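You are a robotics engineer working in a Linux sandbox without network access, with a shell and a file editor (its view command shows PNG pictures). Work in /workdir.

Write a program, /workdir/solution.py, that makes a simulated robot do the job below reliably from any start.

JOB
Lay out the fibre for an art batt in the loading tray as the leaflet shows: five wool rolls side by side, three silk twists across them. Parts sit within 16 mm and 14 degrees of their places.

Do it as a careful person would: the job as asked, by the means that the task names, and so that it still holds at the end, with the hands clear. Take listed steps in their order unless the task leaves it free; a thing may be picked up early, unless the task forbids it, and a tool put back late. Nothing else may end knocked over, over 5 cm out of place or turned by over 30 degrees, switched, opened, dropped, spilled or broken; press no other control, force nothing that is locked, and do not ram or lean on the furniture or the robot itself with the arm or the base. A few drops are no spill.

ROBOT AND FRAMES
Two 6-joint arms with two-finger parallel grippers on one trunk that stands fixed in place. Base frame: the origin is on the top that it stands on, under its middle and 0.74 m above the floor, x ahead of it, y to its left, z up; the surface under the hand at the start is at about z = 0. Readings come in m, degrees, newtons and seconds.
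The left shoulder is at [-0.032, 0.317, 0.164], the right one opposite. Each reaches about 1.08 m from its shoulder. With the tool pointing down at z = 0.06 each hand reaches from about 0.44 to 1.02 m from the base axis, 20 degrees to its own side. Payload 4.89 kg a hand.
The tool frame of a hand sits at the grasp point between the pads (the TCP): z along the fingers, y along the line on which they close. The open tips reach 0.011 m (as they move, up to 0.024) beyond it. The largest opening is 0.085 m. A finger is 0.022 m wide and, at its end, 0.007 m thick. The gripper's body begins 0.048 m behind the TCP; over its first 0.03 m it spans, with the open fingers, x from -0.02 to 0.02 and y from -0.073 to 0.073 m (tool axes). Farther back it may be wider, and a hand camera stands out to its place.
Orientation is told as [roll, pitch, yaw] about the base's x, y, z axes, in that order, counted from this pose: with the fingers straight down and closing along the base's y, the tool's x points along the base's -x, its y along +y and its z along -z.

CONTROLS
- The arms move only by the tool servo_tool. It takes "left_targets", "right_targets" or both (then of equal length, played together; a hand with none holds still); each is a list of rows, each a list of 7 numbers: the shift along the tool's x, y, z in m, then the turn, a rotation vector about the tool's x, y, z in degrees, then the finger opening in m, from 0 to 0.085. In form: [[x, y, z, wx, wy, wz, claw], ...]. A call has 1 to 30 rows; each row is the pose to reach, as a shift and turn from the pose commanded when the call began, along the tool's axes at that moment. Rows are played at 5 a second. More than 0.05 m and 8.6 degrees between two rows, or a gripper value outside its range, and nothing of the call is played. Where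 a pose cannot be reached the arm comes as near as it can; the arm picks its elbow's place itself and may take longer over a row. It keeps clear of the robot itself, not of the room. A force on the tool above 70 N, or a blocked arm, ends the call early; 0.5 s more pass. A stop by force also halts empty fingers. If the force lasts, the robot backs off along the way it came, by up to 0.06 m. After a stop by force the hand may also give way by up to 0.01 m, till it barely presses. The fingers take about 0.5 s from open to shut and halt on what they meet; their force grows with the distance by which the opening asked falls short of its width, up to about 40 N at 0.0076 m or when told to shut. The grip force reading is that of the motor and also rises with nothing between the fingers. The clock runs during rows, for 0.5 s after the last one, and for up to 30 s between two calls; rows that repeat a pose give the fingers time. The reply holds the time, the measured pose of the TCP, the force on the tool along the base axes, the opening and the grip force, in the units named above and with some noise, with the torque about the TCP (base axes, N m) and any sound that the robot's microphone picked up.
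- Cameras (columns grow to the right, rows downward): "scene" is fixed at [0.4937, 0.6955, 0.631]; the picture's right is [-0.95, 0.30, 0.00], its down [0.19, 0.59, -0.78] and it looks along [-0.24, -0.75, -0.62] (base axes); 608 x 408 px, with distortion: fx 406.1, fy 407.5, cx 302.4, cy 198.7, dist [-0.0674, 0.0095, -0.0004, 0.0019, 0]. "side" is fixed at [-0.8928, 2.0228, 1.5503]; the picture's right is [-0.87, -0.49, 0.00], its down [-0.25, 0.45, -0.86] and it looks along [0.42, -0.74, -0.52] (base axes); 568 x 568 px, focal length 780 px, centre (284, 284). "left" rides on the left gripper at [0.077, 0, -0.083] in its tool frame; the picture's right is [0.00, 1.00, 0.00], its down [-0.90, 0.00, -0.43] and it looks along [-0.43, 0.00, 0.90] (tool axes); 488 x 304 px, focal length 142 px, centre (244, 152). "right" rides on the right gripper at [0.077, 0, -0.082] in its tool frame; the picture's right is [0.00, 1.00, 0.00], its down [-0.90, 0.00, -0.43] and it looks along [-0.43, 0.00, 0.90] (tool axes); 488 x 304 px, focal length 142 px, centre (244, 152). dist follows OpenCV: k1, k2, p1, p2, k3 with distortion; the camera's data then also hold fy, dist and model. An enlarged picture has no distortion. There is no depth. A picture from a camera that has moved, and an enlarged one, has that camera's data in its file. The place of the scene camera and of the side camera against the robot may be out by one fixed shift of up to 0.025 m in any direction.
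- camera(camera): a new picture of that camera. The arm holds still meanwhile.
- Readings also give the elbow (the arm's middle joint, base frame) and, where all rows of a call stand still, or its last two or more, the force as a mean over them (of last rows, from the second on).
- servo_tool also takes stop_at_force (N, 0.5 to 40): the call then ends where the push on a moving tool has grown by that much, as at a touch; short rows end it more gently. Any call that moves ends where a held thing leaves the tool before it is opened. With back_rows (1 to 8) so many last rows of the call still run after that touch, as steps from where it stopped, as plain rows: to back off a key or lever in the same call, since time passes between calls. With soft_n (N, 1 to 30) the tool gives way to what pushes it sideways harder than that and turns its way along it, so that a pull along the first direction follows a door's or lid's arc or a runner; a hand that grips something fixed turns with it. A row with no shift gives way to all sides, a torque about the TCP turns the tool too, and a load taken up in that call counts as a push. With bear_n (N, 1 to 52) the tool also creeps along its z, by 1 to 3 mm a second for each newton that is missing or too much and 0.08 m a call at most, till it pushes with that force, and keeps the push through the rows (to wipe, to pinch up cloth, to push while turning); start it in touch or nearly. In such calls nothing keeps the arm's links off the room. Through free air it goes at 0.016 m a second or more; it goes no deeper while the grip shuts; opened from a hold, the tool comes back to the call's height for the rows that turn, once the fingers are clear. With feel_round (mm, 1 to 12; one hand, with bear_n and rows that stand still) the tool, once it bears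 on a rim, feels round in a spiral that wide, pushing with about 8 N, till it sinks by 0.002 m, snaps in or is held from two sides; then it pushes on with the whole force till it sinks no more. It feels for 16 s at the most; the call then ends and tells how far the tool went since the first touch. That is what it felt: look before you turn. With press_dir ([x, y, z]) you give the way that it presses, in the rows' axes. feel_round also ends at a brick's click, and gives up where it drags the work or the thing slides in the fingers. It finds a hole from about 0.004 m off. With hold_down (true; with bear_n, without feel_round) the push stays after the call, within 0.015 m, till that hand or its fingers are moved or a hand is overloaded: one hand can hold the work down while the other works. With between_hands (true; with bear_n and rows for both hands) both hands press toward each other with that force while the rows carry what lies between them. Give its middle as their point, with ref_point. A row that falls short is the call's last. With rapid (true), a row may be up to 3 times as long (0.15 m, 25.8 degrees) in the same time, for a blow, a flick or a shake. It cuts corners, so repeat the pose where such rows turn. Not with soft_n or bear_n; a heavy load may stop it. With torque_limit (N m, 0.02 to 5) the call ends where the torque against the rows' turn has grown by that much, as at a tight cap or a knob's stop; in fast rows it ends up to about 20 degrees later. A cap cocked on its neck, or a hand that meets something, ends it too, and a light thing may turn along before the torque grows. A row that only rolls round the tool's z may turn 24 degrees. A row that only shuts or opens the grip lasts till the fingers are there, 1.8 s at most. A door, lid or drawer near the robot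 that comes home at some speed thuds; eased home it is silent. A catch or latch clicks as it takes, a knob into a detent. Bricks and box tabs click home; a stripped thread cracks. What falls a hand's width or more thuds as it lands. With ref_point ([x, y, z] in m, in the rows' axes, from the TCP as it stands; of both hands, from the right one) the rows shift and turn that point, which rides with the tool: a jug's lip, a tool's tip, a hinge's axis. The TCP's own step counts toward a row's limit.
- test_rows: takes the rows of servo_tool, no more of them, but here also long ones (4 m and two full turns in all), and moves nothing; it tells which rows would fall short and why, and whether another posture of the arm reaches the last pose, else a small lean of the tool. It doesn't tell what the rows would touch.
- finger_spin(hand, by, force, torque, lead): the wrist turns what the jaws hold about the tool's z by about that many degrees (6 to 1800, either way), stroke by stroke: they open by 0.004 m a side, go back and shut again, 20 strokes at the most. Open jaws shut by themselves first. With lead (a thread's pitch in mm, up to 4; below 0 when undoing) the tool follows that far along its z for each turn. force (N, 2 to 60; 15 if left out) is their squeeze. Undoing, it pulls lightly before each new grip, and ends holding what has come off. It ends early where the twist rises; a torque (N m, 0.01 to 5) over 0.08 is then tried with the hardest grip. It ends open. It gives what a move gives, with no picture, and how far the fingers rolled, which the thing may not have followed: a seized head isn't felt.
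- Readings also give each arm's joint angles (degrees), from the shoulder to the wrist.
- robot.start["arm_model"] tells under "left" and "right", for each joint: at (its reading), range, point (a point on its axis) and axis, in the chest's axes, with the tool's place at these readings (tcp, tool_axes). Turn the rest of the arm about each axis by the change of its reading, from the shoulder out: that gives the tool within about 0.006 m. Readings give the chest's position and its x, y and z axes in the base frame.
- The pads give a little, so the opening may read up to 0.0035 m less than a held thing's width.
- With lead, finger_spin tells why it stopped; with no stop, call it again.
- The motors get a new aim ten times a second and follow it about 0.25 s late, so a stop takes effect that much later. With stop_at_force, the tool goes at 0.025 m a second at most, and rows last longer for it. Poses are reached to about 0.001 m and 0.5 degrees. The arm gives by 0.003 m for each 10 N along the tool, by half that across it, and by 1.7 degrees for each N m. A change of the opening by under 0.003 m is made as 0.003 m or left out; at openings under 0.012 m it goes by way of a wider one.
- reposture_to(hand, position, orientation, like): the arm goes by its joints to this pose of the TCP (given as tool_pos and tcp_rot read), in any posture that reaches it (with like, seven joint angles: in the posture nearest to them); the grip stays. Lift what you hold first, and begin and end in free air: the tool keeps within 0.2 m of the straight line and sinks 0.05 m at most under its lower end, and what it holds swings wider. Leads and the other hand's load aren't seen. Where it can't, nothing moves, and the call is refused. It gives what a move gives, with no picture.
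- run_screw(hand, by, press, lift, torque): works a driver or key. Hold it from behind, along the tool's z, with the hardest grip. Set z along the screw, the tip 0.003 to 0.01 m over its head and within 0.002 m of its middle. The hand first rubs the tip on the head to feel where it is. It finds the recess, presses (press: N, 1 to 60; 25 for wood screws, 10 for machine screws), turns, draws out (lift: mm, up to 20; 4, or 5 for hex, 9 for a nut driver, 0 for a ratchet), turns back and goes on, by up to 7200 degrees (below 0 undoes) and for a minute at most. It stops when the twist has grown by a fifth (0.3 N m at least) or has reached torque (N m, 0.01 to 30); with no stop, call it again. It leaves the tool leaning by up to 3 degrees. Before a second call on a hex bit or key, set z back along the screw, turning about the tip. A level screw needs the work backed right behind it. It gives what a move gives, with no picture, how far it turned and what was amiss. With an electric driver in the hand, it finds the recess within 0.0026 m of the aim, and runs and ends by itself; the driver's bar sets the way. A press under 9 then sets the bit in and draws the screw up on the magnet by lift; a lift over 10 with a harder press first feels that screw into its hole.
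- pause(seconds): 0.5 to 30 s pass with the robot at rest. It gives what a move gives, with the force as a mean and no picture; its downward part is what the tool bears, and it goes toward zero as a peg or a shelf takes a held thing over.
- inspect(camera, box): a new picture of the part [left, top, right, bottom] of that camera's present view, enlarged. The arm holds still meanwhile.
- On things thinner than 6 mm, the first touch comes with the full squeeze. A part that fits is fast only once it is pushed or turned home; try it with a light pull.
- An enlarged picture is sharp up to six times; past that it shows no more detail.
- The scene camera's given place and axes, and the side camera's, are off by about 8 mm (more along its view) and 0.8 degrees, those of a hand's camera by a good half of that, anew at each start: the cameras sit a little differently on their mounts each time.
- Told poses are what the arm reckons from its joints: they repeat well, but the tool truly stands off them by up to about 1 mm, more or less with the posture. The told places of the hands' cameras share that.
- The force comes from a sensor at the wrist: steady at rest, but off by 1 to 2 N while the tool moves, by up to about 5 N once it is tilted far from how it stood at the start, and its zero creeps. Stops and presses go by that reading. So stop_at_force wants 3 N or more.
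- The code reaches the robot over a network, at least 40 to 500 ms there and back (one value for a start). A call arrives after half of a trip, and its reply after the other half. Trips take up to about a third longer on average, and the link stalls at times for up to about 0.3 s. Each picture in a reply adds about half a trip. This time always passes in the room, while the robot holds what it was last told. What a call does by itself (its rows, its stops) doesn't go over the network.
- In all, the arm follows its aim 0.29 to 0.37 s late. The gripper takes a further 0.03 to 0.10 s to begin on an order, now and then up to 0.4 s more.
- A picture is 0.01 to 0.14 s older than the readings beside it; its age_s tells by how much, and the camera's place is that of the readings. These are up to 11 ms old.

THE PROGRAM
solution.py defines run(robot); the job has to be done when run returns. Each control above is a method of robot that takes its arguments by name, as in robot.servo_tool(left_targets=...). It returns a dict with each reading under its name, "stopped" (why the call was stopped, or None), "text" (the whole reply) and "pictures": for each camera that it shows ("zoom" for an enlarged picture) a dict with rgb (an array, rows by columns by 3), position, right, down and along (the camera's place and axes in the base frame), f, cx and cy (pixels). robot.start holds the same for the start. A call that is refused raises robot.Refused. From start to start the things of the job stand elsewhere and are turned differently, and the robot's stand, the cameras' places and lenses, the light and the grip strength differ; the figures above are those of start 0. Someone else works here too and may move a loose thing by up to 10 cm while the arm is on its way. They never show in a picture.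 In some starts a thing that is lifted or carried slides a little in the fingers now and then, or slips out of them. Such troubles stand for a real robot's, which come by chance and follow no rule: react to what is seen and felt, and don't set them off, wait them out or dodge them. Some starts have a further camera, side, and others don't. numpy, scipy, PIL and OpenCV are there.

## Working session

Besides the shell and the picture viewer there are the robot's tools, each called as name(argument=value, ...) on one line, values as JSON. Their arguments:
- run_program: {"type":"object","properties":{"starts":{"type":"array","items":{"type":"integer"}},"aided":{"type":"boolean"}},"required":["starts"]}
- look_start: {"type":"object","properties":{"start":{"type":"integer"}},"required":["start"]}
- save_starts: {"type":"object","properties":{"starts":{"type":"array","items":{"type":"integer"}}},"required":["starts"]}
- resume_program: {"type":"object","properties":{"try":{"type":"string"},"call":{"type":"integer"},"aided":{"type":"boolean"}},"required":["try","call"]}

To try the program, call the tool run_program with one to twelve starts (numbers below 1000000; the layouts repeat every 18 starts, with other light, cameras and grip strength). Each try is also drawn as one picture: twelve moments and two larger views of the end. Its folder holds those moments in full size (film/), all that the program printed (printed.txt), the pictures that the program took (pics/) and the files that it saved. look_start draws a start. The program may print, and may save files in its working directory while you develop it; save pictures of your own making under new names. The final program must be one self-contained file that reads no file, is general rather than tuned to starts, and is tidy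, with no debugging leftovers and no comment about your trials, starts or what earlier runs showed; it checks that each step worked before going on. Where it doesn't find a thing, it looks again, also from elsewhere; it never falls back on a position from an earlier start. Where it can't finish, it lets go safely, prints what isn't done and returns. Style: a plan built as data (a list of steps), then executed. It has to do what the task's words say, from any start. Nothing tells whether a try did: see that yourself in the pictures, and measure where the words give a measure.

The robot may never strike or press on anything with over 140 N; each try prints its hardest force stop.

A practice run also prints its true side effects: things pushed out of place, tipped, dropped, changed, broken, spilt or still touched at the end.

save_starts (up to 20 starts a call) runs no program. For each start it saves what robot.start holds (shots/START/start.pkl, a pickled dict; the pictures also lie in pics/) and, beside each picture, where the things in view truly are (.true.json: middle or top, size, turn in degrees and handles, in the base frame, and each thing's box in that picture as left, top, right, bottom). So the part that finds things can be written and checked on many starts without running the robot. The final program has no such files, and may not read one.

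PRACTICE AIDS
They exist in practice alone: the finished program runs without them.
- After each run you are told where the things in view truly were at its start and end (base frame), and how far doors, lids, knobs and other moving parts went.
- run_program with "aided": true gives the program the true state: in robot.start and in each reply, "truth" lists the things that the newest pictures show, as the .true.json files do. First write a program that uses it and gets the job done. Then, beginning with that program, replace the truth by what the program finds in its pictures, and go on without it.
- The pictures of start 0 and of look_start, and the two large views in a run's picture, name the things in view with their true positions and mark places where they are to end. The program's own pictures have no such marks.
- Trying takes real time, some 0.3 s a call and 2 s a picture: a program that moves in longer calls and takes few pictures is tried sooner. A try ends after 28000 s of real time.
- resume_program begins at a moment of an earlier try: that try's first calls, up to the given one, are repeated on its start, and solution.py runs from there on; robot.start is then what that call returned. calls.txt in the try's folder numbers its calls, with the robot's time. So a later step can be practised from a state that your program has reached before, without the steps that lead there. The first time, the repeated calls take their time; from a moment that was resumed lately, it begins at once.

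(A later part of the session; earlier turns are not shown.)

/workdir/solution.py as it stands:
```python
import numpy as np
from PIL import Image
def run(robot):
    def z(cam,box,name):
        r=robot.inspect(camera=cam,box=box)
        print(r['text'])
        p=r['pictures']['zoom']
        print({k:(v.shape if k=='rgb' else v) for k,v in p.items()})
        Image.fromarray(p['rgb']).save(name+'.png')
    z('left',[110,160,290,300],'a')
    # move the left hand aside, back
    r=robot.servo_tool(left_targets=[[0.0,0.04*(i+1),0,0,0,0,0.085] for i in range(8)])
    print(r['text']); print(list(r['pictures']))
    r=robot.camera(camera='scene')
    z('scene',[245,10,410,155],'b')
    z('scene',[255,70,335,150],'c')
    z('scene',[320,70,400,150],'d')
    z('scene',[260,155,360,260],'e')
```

View /workdir/pics/m.png

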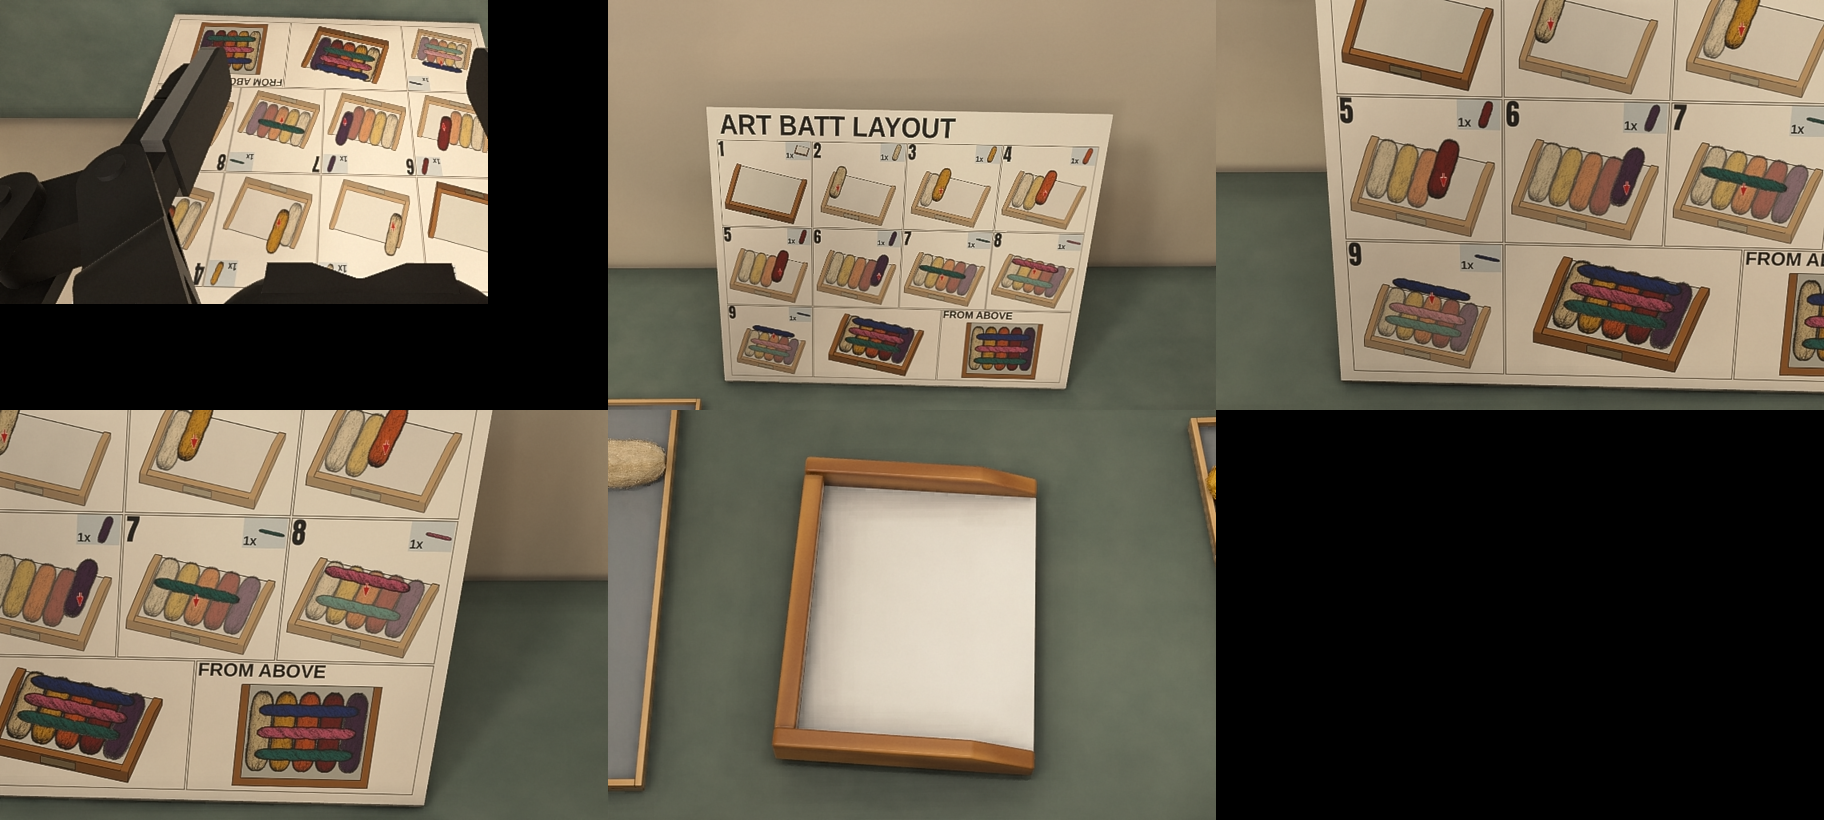

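```bash
cd /workdir; mkdir -p dev; cat > dev/base.py <<'E'
import numpy as np, json, pickle
from PIL import Image
from scipy.spatial.transform import Rotation as Rot
R0=np.diag([-1.,1,-1])
def rpy(r,p,y): return Rot.from_euler('xyz',[r,p,y],degrees=True).as_matrix()@R0
class B:
    def __init__(s,robot):
        s.r=robot; s.last=robot.start; s.w={'left':0.085,'right':0.085}
    def pose(s,h): return np.array(s.last[h+'_tool_pos']),rpy(*s.last[h+'_tcp_rot'])
    def rows(s,h,p,R,w=None,step=0.045,ang=8.0):
        p0,Ra=s.pose(h); d=Ra.T@(np.array(p)-p0); rv=Rot.from_matrix(Ra.T@R).as_rotvec(degrees=True)
        n=int(max(1,np.ceil(np.linalg.norm(d)/step),np.ceil(np.linalg.norm(rv)/ang)))
        w=s.w[h] if w is None else w
        return [[*map(float,d*(i+1)/n),*map(float,rv*(i+1)/n),w] for i in range(n)]
    def go(s,h,p,R,w=None,step=0.045,**k):
        rows=s.rows(h,p,R,w,step)
        if w is not None: s.w[h]=w
        r=s.r.servo_tool(**{h+'_targets':rows[:30]},**k); s.last=r
        if len(rows)>30 and not r['stopped']: return s.go(h,p,R,w,step,**k)
        return r
    def zoom(s,cam,box,name):
        r=s.r.inspect(camera=cam,box=[int(b) for b in box]); p=r['pictures']['zoom']
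        pickle.dump(p,open(name+'.pkl','wb')); Image.fromarray(p['rgb']).save(name+'.png'); return r
    def pic(s,cam,name):
        r=s.r.camera(camera=cam); p=r['pictures'][cam]
        pickle.dump(p,open(name+'.pkl','wb')); Image.fromarray(p['rgb']).save(name+'.png'); return r
def proj(p,X):
    d=np.array(X)-p['position']; z=d@p['along']
    return np.array([p['cx']+p['f']*(d@p['right'])/z,p['cy']+p['f']*(d@p['down'])/z])
E
cat dev/base.py > solution.py; cat >> solution.py <<'E'
def run(robot):
    b=B(robot)
    b.go('left',[0.40,-0.21,0.30],rpy(0,0,0))
    r=b.go('left',[0.50,-0.21,0.17],rpy(0,-50,0)); print(r['text'])
    r=b.pic('left','l0'); p=r['pictures']['left']; print(list(r))
    r=b.go('left',[0.50,-0.21,0.14],rpy(0,-5,0)); print(r['text'])
    r=b.pic('left','l1'); p=r['pictures']['left']
    u=proj(p,[0.565,-0.205,0.04]); print(u)
    b.zoom('left',[u[0]-60,u[1]-38,u[0]+60,u[1]+38],'z1')
    r=b.go('left',[0.47,-0.21,0.10],rpy(0,-35,0)); print(r['text'])
    r=b.pic('left','l2'); p=r['pictures']['left']
    u=proj(p,[0.565,-0.205,0.04]); print(u)
    b.zoom('left',[u[0]-60,u[1]-38,u[0]+60,u[1]+38],'z2')
    r=b.go('left',[0.35,-0.03,0.20],rpy(0,0,0)); print(r['text'])
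    r=b.pic('left','l3'); p=r['pictures']['left']
    u=proj(p,[0.312,-0.033,0.01]); print(u)
    b.zoom('left',[u[0]-120,u[1]-76,u[0]+120,u[1]+76],'z3')
    r=b.go('left',[0.30,0.15,0.20],rpy(0,0,0)); print(r['text'])
    for h in ('left','right'):
      for P in ([0.05,0.25,0.01],[0.05,0.2,0.01],[0.11,0.26,0.01],[0.21,0.42,0.01]):
        for yaw in (-90,0,90):
            rows=b.rows(h,np.array(P)+[0,0,.15],rpy(0,0,yaw),step=.3,ang=60)+b.rows(h,P,rpy(0,0,yaw),step=5,ang=500)
            t=robot.test_rows(**{h+'_targets':rows}); print(h,P,yaw,len(rows),{k:v for k,v in t.items()})
E
```

```text
(no output)
```

run_program(starts=[5])

```text
start 5: the program ran to its end; ended at 15 s after 37 calls; force stops 0; side effects: none; picture: runs/004_start5/film.png
truly, at the start (base frame, m): white loading tray middle [0.312, -0.033, 0.017], turned 176.0 degrees; cream wool roll middle [0.441, 0.237, 0.019], turned 93.0 degrees; yellow wool roll middle [0.44, -0.338, 0.02], turned -70.0 degrees; orange wool roll middle [0.42, 0.366, 0.019], turned 0.0 degrees; red wool roll middle [0.398, -0.473, 0.019], turned -167.0 degrees; purple wool roll middle [0.315, 0.29, 0.019], turned 6.0 degrees; teal silk twist middle [0.27, -0.405, 0.014], turned -86.0 degrees; pink silk twist middle [0.21, 0.29, 0.014], turned -91.0 degrees; blue silk twist middle [0.205, -0.398, 0.014], turned -92.0 degrees; art batt leaflet middle [0.638, -0.079, 0.133], turned -92.0 degrees; second fibre tray middle [0.325, -0.403, 0.007], turned -88.0 degrees
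truly, at the end (base frame, m): white loading tray middle [0.312, -0.033, 0.017], turned 176.0 degrees; cream wool roll middle [0.441, 0.237, 0.019], turned 93.0 degrees; yellow wool roll middle [0.44, -0.338, 0.02], turned -70.0 degrees; orange wool roll middle [0.42, 0.366, 0.019], turned 0.0 degrees; red wool roll middle [0.398, -0.473, 0.019], turned -167.0 degrees; purple wool roll middle [0.315, 0.29, 0.019], turned 6.0 degrees; teal silk twist middle [0.27, -0.405, 0.014], turned -86.0 degrees; pink silk twist middle [0.21, 0.29, 0.014], turned -91.0 degrees; blue silk twist middle [0.205, -0.398, 0.014], turned -92.0 degrees; first fibre tray middle [0.345, 0.29, 0.007], turned -90.0 degrees; second fibre tray middle [0.325, -0.403, 0.007], turned -88.0 degrees; art batt leaflet middle [0.638, -0.079, 0.133], turned -92.0 degrees
hes the last pose from here; it does with the tool turned by [15.0, 0.0, 0.0] degrees about the base axes)', 'pictures': {}}
right [0.11, 0.26, 0.01] 0 4 {'stopped': None, 'text': 'right hand would fall short: row 3, 4 (row 3: the arm would meet the other arm; short by 0.153 m and 0.0 degrees; no clear posture reaches the last pose from here; it does with the tool turned by [30.0, 0.0, 0.0] degrees about the base axes)', 'right hand would fall short': 'row 3, 4 (row 3: the arm would meet the other arm; short by 0.153 m and 0.0 degrees; no clear posture reaches the last pose from here; it does with the tool turned by [30.0, 0.0, 0.0] degrees about the base axes)', 'pictures': {}}
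right [0.11, 0.26, 0.01] 90 4 {'stopped': None, 'text': 'right hand would fall short: row 3, 4 (row 3: the arm would meet the other arm; short by 0.153 m and 17.0 degrees; no clear posture reaches the last pose from here; it does with the tool turned by [15.0, 0.0, 0.0] degrees about the base axes)', 'right hand would fall short': 'row 3, 4 (row 3: the arm would meet the other arm; short by 0.153 m and 17.0 degrees; no clear posture reaches the last pose from here; it does with the tool turned by [15.0, 0.0, 0.0] degrees about the base axes)', 'pictures': {}}
right [0.21, 0.42, 0.01] -90 5 {'stopped': None, 'text': 'right hand would fall short: row 3, 4, 5 (row 3: the arm would meet the other arm; short by 0.132 m and 13.0 degrees; no clear posture reaches the last pose from here)', 'right hand would fall short': 'row 3, 4, 5 (row 3: the arm would meet the other arm; short by 0.132 m and 13.0 degrees; no clear posture reaches the last pose from here)', 'pictures': {}}
right [0.21, 0.42, 0.01] 0 5 {'stopped': None, 'text': 'right hand would fall short: row 3, 4, 5 (row 3: the arm would meet the other arm; short by 0.132 m and 0.0 degrees; no clear posture reaches the last pose from here)', 'right hand would fall short': 'row 3, 4, 5 (row 3: the arm would meet the other arm; short by 0.132 m and 0.0 degrees; no clear posture reaches the last pose from here)', 'pictures': {}}
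right [0.21, 0.42, 0.01] 90 5 {'stopped': None, 'text': 'right hand would fall short: row 3, 4, 5 (row 3: the arm would meet the other arm; short by 0.132 m and 13.0 degrees; no clear posture reaches the last pose from here)', 'right hand would fall short': 'row 3, 4, 5 (row 3: the arm would meet the other arm; short by 0.132 m and 13.0 degrees; no clear posture reaches the last pose from here)', 'pictures': {}}
```

```bash
cd /workdir; grep -E "^(left|right) \[" runs/004_start5/printed.txt | sed -E "s/, '(left|right) hand would.*//; s/\{'stopped': None, 'text': //" | cut -c1-330; grep -E "^\[|^left_tool|^left_tcp" runs/004_start5/printed.txt | cut -c1-600; cat > dev/mont.py <<'E'
import sys
from PIL import Image
out,cols,sc=sys.argv[1],int(sys.argv[2]),float(sys.argv[3]); fs=sys.argv[4:]
ims=[Image.open(f).convert('RGB') for f in fs]
ims=[i.resize((int(i.width*sc),int(i.height*sc)),Image.LANCZOS) for i in ims]
w=max(i.width for i in ims)+2;h=max(i.height for i in ims)+2
W=Image.new('RGB',(w*cols,h*((len(ims)+cols-1)//cols)))
for j,i in enumerate(ims): W.paste(i,((j%cols)*w,(j//cols)*h))
W.save(out)
E
cd runs/004_start5; python3 ../../dev/mont.py ../../pics/m.png 3 1.2 l0.png l1.png z1.png l2.png z2.png l3.png z3.png
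```

```text
left [0.05, 0.25, 0.01] -90 3 "left hand would fall short: row 2, 3 (row 2: the arm would meet the robot's body; short by 0.035 m and 11.0 degrees; no clear posture reaches the last pose from here; it does with the tool turned by [21.0, 21.0, 0.0] degrees about the base axes)"
left [0.05, 0.25, 0.01] 0 2 "left hand would fall short: row 1, 2 (row 1: the arm would meet the robot's body; short by 0.027 m and 0.0 degrees; no clear posture reaches the last pose from here; it does with the tool turned by [21.0, 21.0, 0.0] degrees about the base axes)"
left [0.05, 0.25, 0.01] 90 3 "left hand would fall short: row 2, 3 (row 2: the arm would meet the robot's body; short by 0.065 m and 22.0 degrees; no clear posture reaches the last pose from here; it does with the tool turned by [0.0, -15.0, 0.0] degrees about the base axes)"
left [0.05, 0.2, 0.01] -90 3 "left hand would fall short: row 3 (row 3: the arm would meet the robot's body; short by 0.046 m and 0.0 degrees; no clear posture reaches the last pose from here; it does with the tool turned by [11.0, 11.0, 0.0] degrees about the base axes)"
left [0.05, 0.2, 0.01] 0 2 "left hand would fall short: row 2 (row 2: the arm would meet the robot's body; short by 0.046 m and 0.0 degrees; no clear posture reaches the last pose from here; it does with the tool turned by [11.0, 11.0, 0.0] degrees about the base axes)"
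left [0.05, 0.2, 0.01] 90 3 "left hand would fall short: row 3 (row 3: the arm would meet the robot's body; short by 0.046 m and 0.0 degrees; no clear posture reaches the last pose from here; it does with the tool turned by [-11.0, -11.0, 0.0] degrees about the base axes)"
left [0.11, 0.26, 0.01] -90 3 "left hand would fall short: row 2, 3 (row 2: the arm would meet the robot's body; short by 0.033 m and 13.0 degrees; no clear posture reaches the last pose from here; it does with the tool turned by [11.0, -11.0, 0.0] degrees about the base axes)"
left [0.11, 0.26, 0.01] 0 2 "left hand would fall short: row 1, 2 (row 1: the arm would meet the robot's body; short by 0.004 m and 0.0 degrees; no clear posture reaches the last pose from here; it does with the tool turned by [11.0, -11.0, 0.0] degrees about the base axes)"
left [0.11, 0.26, 0.01] 90 3 "left hand would fall short: row 2, 3 (row 2: the arm would meet the robot's body; short by 0.044 m and 18.0 degrees; no clear posture reaches the last pose from here; it does with the tool turned by [11.0, -11.0, 0.0] degrees about the base axes)"
left [0.21, 0.42, 0.01] -90 3 "left hand would fall short: row 2, 3 (row 2: the arm would meet the robot's body; short by 0.094 m and 29.0 degrees; no clear posture reaches the last pose from here)"
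left [0.21, 0.42, 0.01] 0 2 "left hand would fall short: row 1, 2 (row 1: the arm would meet the robot's body; short by 0.061 m and 0.0 degrees; no clear posture reaches the last pose from here; it does with the tool turned by [-21.0, 21.0, 0.0] degrees about the base axes)"
left [0.21, 0.42, 0.01] 90 3 "left hand would fall short: row 2, 3 (row 2: the arm would meet the robot's body; short by 0.072 m and 23.0 degrees; no clear posture reaches the last pose from here)"
right [0.05, 0.25, 0.01] -90 4 'right hand would fall short: row 3, 4 (row 3: the arm would meet the other arm; short by 0.047 m and 5.0 degrees; no clear posture reaches the last pose from here)'
right [0.05, 0.25, 0.01] 0 4 'right hand would fall short: row 3, 4 (row 3: the arm would meet the other arm; short by 0.063 m and 0.0 degrees; no clear posture reaches the last pose from here)'
right [0.05, 0.25, 0.01] 90 4 'right hand would fall short: row 3, 4 (row 3: the arm would meet the other arm; short by 0.057 m and 6.0 degrees; no clear posture reaches the last pose from here; it does with the tool turned by [21.0, 21.0, 0.0] degrees about the base axes)'
right [0.05, 0.2, 0.01] -90 4 'right hand would fall short: row 3, 4 (row 3: the arm would meet the other arm; short by 0.02 m and 2.0 degrees; no clear posture reaches the last pose from here; it does with the tool turned by [21.0, 21.0, 0.0] degrees about the base axes)'
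right [0.05, 0.2, 0.01] 0 4 'right hand would fall short: row 3, 4 (row 3: the arm would meet the other arm; short by 0.031 m and 0.0 degrees; no clear posture reaches the last pose from here; it does with the tool turned by [0.0, 15.0, 0.0] degrees about the base axes)'
right [0.05, 0.2, 0.01] 90 4 'right hand would fall short: row 4 (row 4: the arm would meet the other arm; short by 0.15 m and 0.0 degrees; no clear posture reaches the last pose from here; it does with the tool turned by [11.0, 11.0, 0.0] degrees about the base axes)'
right [0.11, 0.26, 0.01] -90 4 'right hand would fall short: row 3, 4 (row 3: the arm would meet the other arm; short by 0.153 m and 17.0 degrees; no clear posture reaches the last pose from here; it does with the tool turned by [15.0, 0.0, 0.0] degrees about the base axes)'
right [0.11, 0.26, 0.01] 0 4 'right hand would fall short: row 3, 4 (row 3: the arm would meet the other arm; short by 0.153 m and 0.0 degrees; no clear posture reaches the last pose from here; it does with the tool turned by [30.0, 0.0, 0.0] degrees about the base axes)'
right [0.11, 0.26, 0.01] 90 4 'right hand would fall short: row 3, 4 (row 3: the arm would meet the other arm; short by 0.153 m and 17.0 degrees; no clear posture reaches the last pose from here; it does with the tool turned by [15.0, 0.0, 0.0] degrees about the base axes)'
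right [0.21, 0.42, 0.01] -90 5 'right hand would fall short: row 3, 4, 5 (row 3: the arm would meet the other arm; short by 0.132 m and 13.0 degrees; no clear posture reaches the last pose from here)'
right [0.21, 0.42, 0.01] 0 5 'right hand would fall short: row 3, 4, 5 (row 3: the arm would meet the other arm; short by 0.132 m and 0.0 degrees; no clear posture reaches the last pose from here)'
right [0.21, 0.42, 0.01] 90 5 'right hand would fall short: row 3, 4, 5 (row 3: the arm would meet the other arm; short by 0.132 m and 13.0 degrees; no clear posture reaches the last pose from here)'
left_tool_pos: [0.5005, -0.2099, 0.1702]
left_tcp_rot: [-0.6, -49.8, 0.6]
['stopped', 'text', 'taken', 'pictures']
left_tool_pos: [0.5002, -0.2104, 0.1397]
left_tcp_rot: [0.4, -5.3, 0.0]
[246.67873106 175.84035257]
left_tool_pos: [0.4699, -0.2104, 0.1006]
left_tcp_rot: [-0.2, -35.0, 0.1]
[247.21260696 169.63257927]
left_tool_pos: [0.3504, -0.0294, 0.1997]
left_tcp_rot: [-0.3, 0.1, -0.1]
[242.25344126 107.96744257]
left_tool_pos: [0.2997, 0.1498, 0.2003]
left_tcp_rot: [0.1, 0.0, -0.2]
```

View /workdir/pics/m.png

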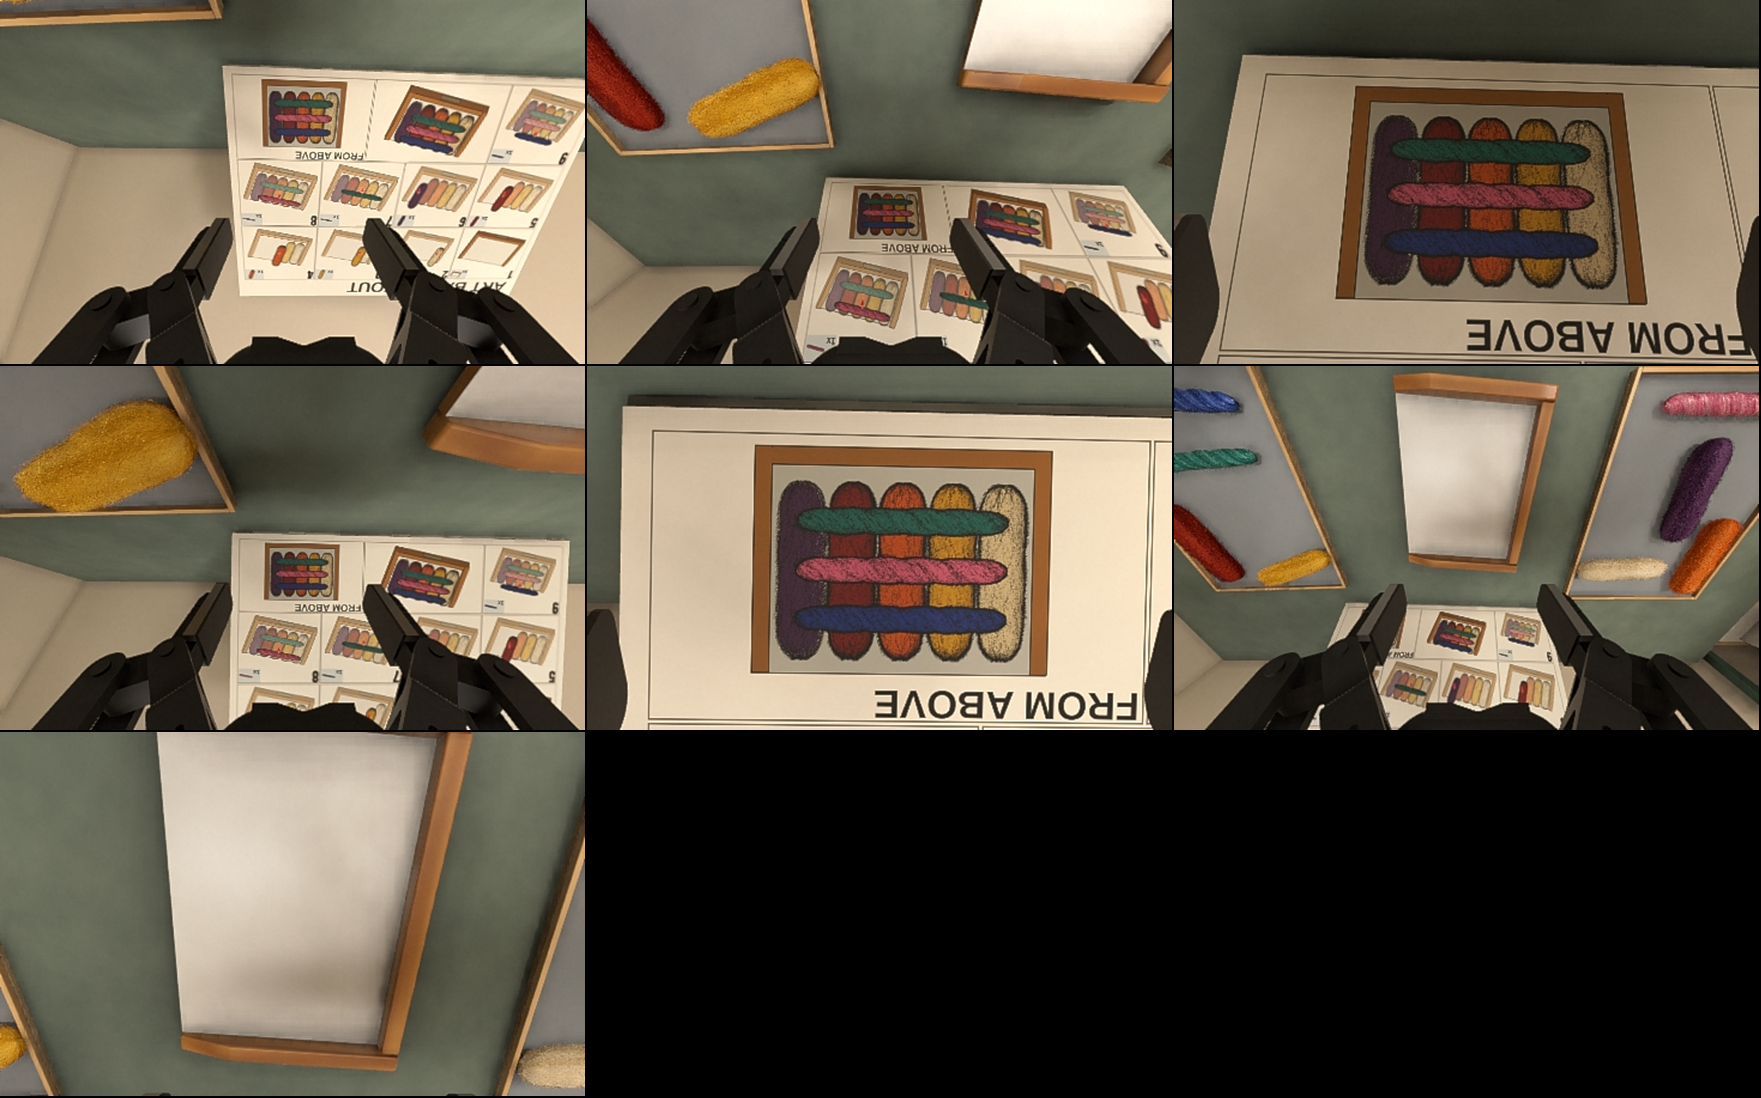

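```bash
cd /workdir; python3 - <<'E'
import cv2,numpy as np
im=cv2.imread('runs/004_start5/z2.png')
big=cv2.resize(im,None,fx=3,fy=3,interpolation=cv2.INTER_CUBIC)
cv2.imwrite('pics/m.png',big)
# corners (outer) from montage /1.2
src=np.float32([[(755-587)/1.2,(445.5-366)/1.2],[(1053-587)/1.2,(451-366)/1.2],[(1047.5-587)/1.2,(676-366)/1.2],[(751-587)/1.2,(672.5-366)/1.2]])-0.5
S=4
# image is upside-down: top-left = wall side, purple side
dst=np.float32([[121,-92.5],[-121,-92.5],[-121,92.5],[121,92.5]])
dst=np.float32([[ (x+140)*S,(110-y)*S] for x,y in dst])
H=cv2.getPerspectiveTransform(src,dst)
o=cv2.warpPerspective(im,H,(280*S,220*S),flags=cv2.INTER_CUBIC)
o=np.clip(o*1.5,0,255).astype(np.uint8)
for x in range(-140,141,20):
    cv2.line(o,((x+140)*S,0),((x+140)*S,220*S),(255,255,0),1); cv2.putText(o,str(x),((x+140)*S+2,12),0,.45,(0,0,0))
for y in range(-100,101,20):
    cv2.line(o,(0,(110-y)*S),(280*S,(110-y)*S),(255,255,0),1); cv2.putText(o,str(y),(2,(110-y)*S-2),0,.45,(0,0,0))
cv2.imwrite('pics/m2.png',o)
E
```

```text
(no output)
```

View /workdir/pics/m2.png

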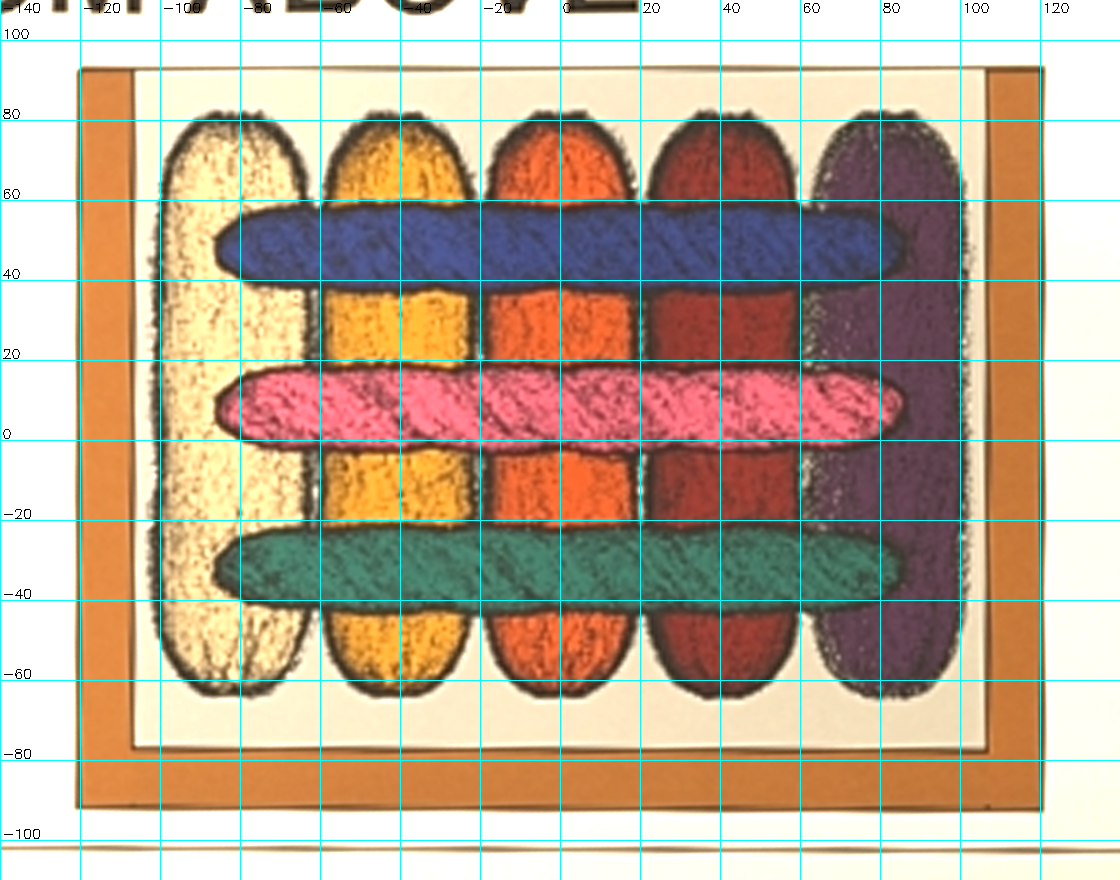

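```bash
cd /workdir; python3 - <<'E'
import pickle,json,glob,numpy as np,cv2
tiles=[]
for i in range(18):
    s=pickle.load(open(f'shots/{i}/start.pkl','rb'))
    print(i,{c:(p['f'],p['cx'],p['cy'],p.get('dist'),p['rgb'].shape) for c,p in s['pictures'].items() if c in('left','right')}, list(s['pictures']))
from PIL import Image
ims=[Image.open(f'/workdir/shots/{i}/pics/000_left.png') for i in range(18)]
W=Image.new('RGB',(490*4,306*5))
for j in range(18): W.paste(ims[j],((j%4)*490,(j//4)*306))
W.save('pics/m.png')
E
cat > dev/kin.py <<'E'
import numpy as np
Z=np.array([0,0,1.])
def ik(hand,p,R):
    m=np.array([1,1 if hand=='left' else -1,1.])
    p=p*m; tx=R[:,0]*m; tz=R[:,2]*m
    b=np.array([0.06,0.42,0.164])
    c=p-0.242*tz-b; r=np.hypot(c[0],c[1])
    if r<0.135: return None
    th=np.arctan2(c[1],c[0])+np.arcsin(0.134/r)
    u=np.array([np.cos(th),np.sin(th),0]); n=np.cross(Z,u)
    q6=np.arccos(np.clip(-tz@n,-1,1)); d=(tz+np.cos(q6)*n)/np.sin(q6)
    ph=np.arctan2(-d@u,-d[2]); a=np.cos(ph)*u-np.sin(ph)*Z
    w=c-0.1*a; x,z=w@u,w[2]
    k=(x*x+z*z-0.425**2-0.392**2)/(2*0.425*0.392)
    if abs(k)>1: return None
    q3=np.arccos(k); q2=np.arctan2(x,z)-np.arctan2(0.392*np.sin(q3),0.425+0.392*k)
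    q7=np.arctan2(-tx@np.cross(-tz,a),-tx@a)
    return np.degrees([-th,q2,q3,q2+q3-ph,q6,q7])
def fk(hand,q):
    q1,q2,q3,q5,q6,q7=np.radians(q)
    m=np.array([1,1 if hand=='left' else -1,1.])
    b=np.array([0.06,0.42,0.164])
    u=np.array([np.cos(q1),-np.sin(q1),0]); n=np.cross(Z,u)
    e1=np.sin(q2)*u+np.cos(q2)*Z; e2=np.sin(q2+q3)*u+np.cos(q2+q3)*Z
    ph=q2+q3-q5; a=np.cos(ph)*u-np.sin(ph)*Z; d=-np.cos(ph)*Z-np.sin(ph)*u
    tz=np.sin(q6)*d-np.cos(q6)*n; tx=-(a*np.cos(q7)+np.cross(-tz,a)*np.sin(q7))
    sh=b-0.138*n; el=sh+0.425*e1+0.131*n; w1=el+0.392*e2; w2=w1-0.127*n; c=w2+0.1*a; p=c+0.242*tz
    D=dict(b=b,n=n,e1=e1,e2=e2,a=a,sh=sh,el=el,w1=w1,w2=w2,c=c,p=p,tx=tx,tz=tz)
    D={k:v*m for k,v in D.items()}
    D['R']=np.stack([D['tx'],np.cross(D['tz'],D['tx']),D['tz']],1)
    return D
E
python3 - <<'E'
import sys,pickle; sys.path.insert(0,'/workdir/dev')
from kin import *; from base import *
for i in (0,11):
  s=pickle.load(open(f'/workdir/shots/{i}/start.pkl','rb'))
  for h in ('left','right'):
    q=ik(h,np.array(s[h+'_tool_pos']),rpy(*s[h+'_tcp_rot'])); print(q.round(1),s[h+'_joint angles'],fk(h,q)['p'].round(4),fk(h,q)['el'].round(3),s[h+'_elbow'])
E
cat dev/base.py dev/kin.py > solution.py; cat >> solution.py <<'E'
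def run(robot):
    b=B(robot); rng=np.random.default_rng(0); out=[]
    b.go('right',[0.40,-0.5,0.30],rpy(0,0,0))
    b.go('left',[0.36,0.12,0.20],rpy(0,0,0))
    def batch(h,N,sample):
        for k in range(N):
            P,R=sample()
            p0,Ra=b.pose(h); d=Ra.T@(P-p0); rv=Rot.from_matrix(Ra.T@R).as_rotvec(degrees=True)
            w=float(rng.choice([0.04,0.085])); n=30
            rows=[[*map(float,d*(i+1)/n),*map(float,rv*(i+1)/n),w] for i in range(n)]
            t=robot.test_rows(**{h+'_targets':rows})
            out.append(dict(h=h,p0=p0,R0=Ra,rows=rows,text=t['text'],q={x:b.last[x+'_joint angles'] for x in('left','right')}))
    def near():
        P=np.array([rng.uniform(-0.02,0.22),rng.uniform(0.05,0.45),rng.uniform(0.02,0.2)])
        R=Rot.from_rotvec([*rng.uniform(-25,25,2),0],degrees=True).as_matrix()@rpy(0,0,rng.uniform(-170,120))
        return P,R
    batch('left',200,near)
    b.go('left',[0.42,0.40,0.10],rpy(0,0,0))
    batch('left',100,near)
    b.go('left',[0.45,0.45,0.35],rpy(0,0,0))
    b.go('right',[0.35,0.0,0.15],rpy(0,0,0))
    batch('right',150,near)
    pickle.dump(out,open('reach.pkl','wb'))
E
```

```text
0 {'right': (142.1, 244.0, 152.0, None, (304, 488, 3)), 'left': (142.1, 244.0, 152.0, None, (304, 488, 3))} ['scene', 'right', 'left', 'side']
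1 {'right': (142.1, 244.0, 152.0, None, (304, 488, 3)), 'left': (142.1, 244.0, 152.0, None, (304, 488, 3))} ['scene', 'right', 'left', 'side']
2 {'right': (142.1, 244.0, 152.0, None, (304, 488, 3)), 'left': (142.1, 244.0, 152.0, None, (304, 488, 3))} ['scene', 'right', 'left', 'side']
3 {'right': (142.1, 244.0, 152.0, None, (304, 488, 3)), 'left': (142.1, 244.0, 152.0, None, (304, 488, 3))} ['scene', 'right', 'left', 'side']
4 {'right': (142.1, 244.0, 152.0, None, (304, 488, 3)), 'left': (142.1, 244.0, 152.0, None, (304, 488, 3))} ['scene', 'right', 'left', 'side']
5 {'right': (142.1, 244.0, 152.0, None, (304, 488, 3)), 'left': (142.1, 244.0, 152.0, None, (304, 488, 3))} ['scene', 'right', 'left', 'side']
6 {'right': (142.1, 244.0, 152.0, None, (304, 488, 3)), 'left': (142.1, 244.0, 152.0, None, (304, 488, 3))} ['scene', 'right', 'left', 'side']
7 {'right': (142.1, 244.0, 152.0, None, (304, 488, 3)), 'left': (142.1, 244.0, 152.0, None, (304, 488, 3))} ['scene', 'right', 'left', 'side']
8 {'right': (142.1, 244.0, 152.0, None, (304, 488, 3)), 'left': (142.1, 244.0, 152.0, None, (304, 488, 3))} ['scene', 'right', 'left', 'side']
9 {'right': (142.1, 244.0, 152.0, None, (304, 488, 3)), 'left': (142.1, 244.0, 152.0, None, (304, 488, 3))} ['scene', 'right', 'left', 'side']
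10 {'right': (142.1, 244.0, 152.0, None, (304, 488, 3)), 'left': (142.1, 244.0, 152.0, None, (304, 488, 3))} ['scene', 'right', 'left', 'side']
11 {'right': (142.1, 244.0, 152.0, None, (304, 488, 3)), 'left': (142.1, 244.0, 152.0, None, (304, 488, 3))} ['scene', 'right', 'left', 'side']
12 {'right': (142.1, 244.0, 152.0, None, (304, 488, 3)), 'left': (142.1, 244.0, 152.0, None, (304, 488, 3))} ['scene', 'right', 'left', 'side']
13 {'right': (142.1, 244.0, 152.0, None, (304, 488, 3)), 'left': (142.1, 244.0, 152.0, None, (304, 488, 3))} ['scene', 'right', 'left', 'side']
14 {'right': (142.1, 244.0, 152.0, None, (304, 488, 3)), 'left': (142.1, 244.0, 152.0, None, (304, 488, 3))} ['scene', 'right', 'left', 'side']
15 {'right': (142.1, 244.0, 152.0, None, (304, 488, 3)), 'left': (142.1, 244.0, 152.0, None, (304, 488, 3))} ['scene', 'right', 'left', 'side']
16 {'right': (142.1, 244.0, 152.0, None, (304, 488, 3)), 'left': (142.1, 244.0, 152.0, None, (304, 488, 3))} ['scene', 'right', 'left', 'side']
17 {'right': (142.1, 244.0, 152.0, None, (304, 488, 3)), 'left': (142.1, 244.0, 152.0, None, (304, 488, 3))} ['scene', 'right', 'left', 'side']
[42.   8.9 82.5 91.3 90.  42. ] [42.0, 8.9, 0.0, 82.4, 91.3, 90.0, 42.0] [ 0.3849 -0.0525  0.3327] [0.104 0.371 0.584] [0.104, 0.3711, 0.584]
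[-31.5 -11.3 113.1 102.   90.  -31.6] [-31.6, -11.3, 0.0, 113.1, 102.0, 90.0, -31.7] [ 0.4719 -0.5157  0.2587] [-0.007 -0.371  0.581] [-0.0071, -0.3701, 0.581]
[-25.4 -13.  114.6 101.6  90.  -25.3] [-25.4, -13.0, 0.0, 114.6, 101.6, 90.0, -25.4] [0.4682 0.4656 0.2572] [-0.023  0.373  0.578] [-0.0241, 0.3731, 0.5781]
[-13.  -35.8 123.   87.2  90.  -13.1] [-13.1, -35.8, 0.0, 123.0, 87.1, 90.0, -13.1] [ 0.3268 -0.344   0.2859] [-0.181 -0.357  0.509] [-0.18, -0.3571, 0.509]
```

run_program(starts=[5])

```text
start 5: the program ran to its end; ended at 60 s after 455 calls; force stops 0; side effects: none; picture: runs/005_start5/film.png
truly, at the start (base frame, m): white loading tray middle [0.312, -0.033, 0.017], turned 176.0 degrees; cream wool roll middle [0.441, 0.237, 0.019], turned 93.0 degrees; yellow wool roll middle [0.44, -0.338, 0.02], turned -70.0 degrees; orange wool roll middle [0.42, 0.366, 0.019], turned 0.0 degrees; red wool roll middle [0.398, -0.473, 0.019], turned -167.0 degrees; purple wool roll middle [0.315, 0.29, 0.019], turned 6.0 degrees; teal silk twist middle [0.27, -0.405, 0.014], turned -86.0 degrees; pink silk twist middle [0.21, 0.29, 0.014], turned -91.0 degrees; blue silk twist middle [0.205, -0.398, 0.014], turned -92.0 degrees; art batt leaflet middle [0.638, -0.079, 0.133], turned -92.0 degrees; second fibre tray middle [0.325, -0.403, 0.007], turned -88.0 degrees
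truly, at the end (base frame, m): white loading tray middle [0.312, -0.033, 0.017], turned 176.0 degrees; cream wool roll middle [0.441, 0.237, 0.019], turned 93.0 degrees; yellow wool roll middle [0.44, -0.338, 0.02], turned -70.0 degrees; orange wool roll middle [0.42, 0.366, 0.019], turned 0.0 degrees; red wool roll middle [0.398, -0.473, 0.019], turned -167.0 degrees; purple wool roll middle [0.315, 0.29, 0.019], turned 6.0 degrees; teal silk twist middle [0.27, -0.405, 0.014], turned -86.0 degrees; pink silk twist middle [0.21, 0.29, 0.014], turned -91.0 degrees; blue silk twist middle [0.205, -0.398, 0.014], turned -92.0 degrees; art batt leaflet middle [0.638, -0.079, 0.133], turned -92.0 degrees; first fibre tray middle [0.345, 0.29, 0.007], turned -90.0 degrees; second fibre tray middle [0.325, -0.403, 0.007], turned -88.0 degrees
```

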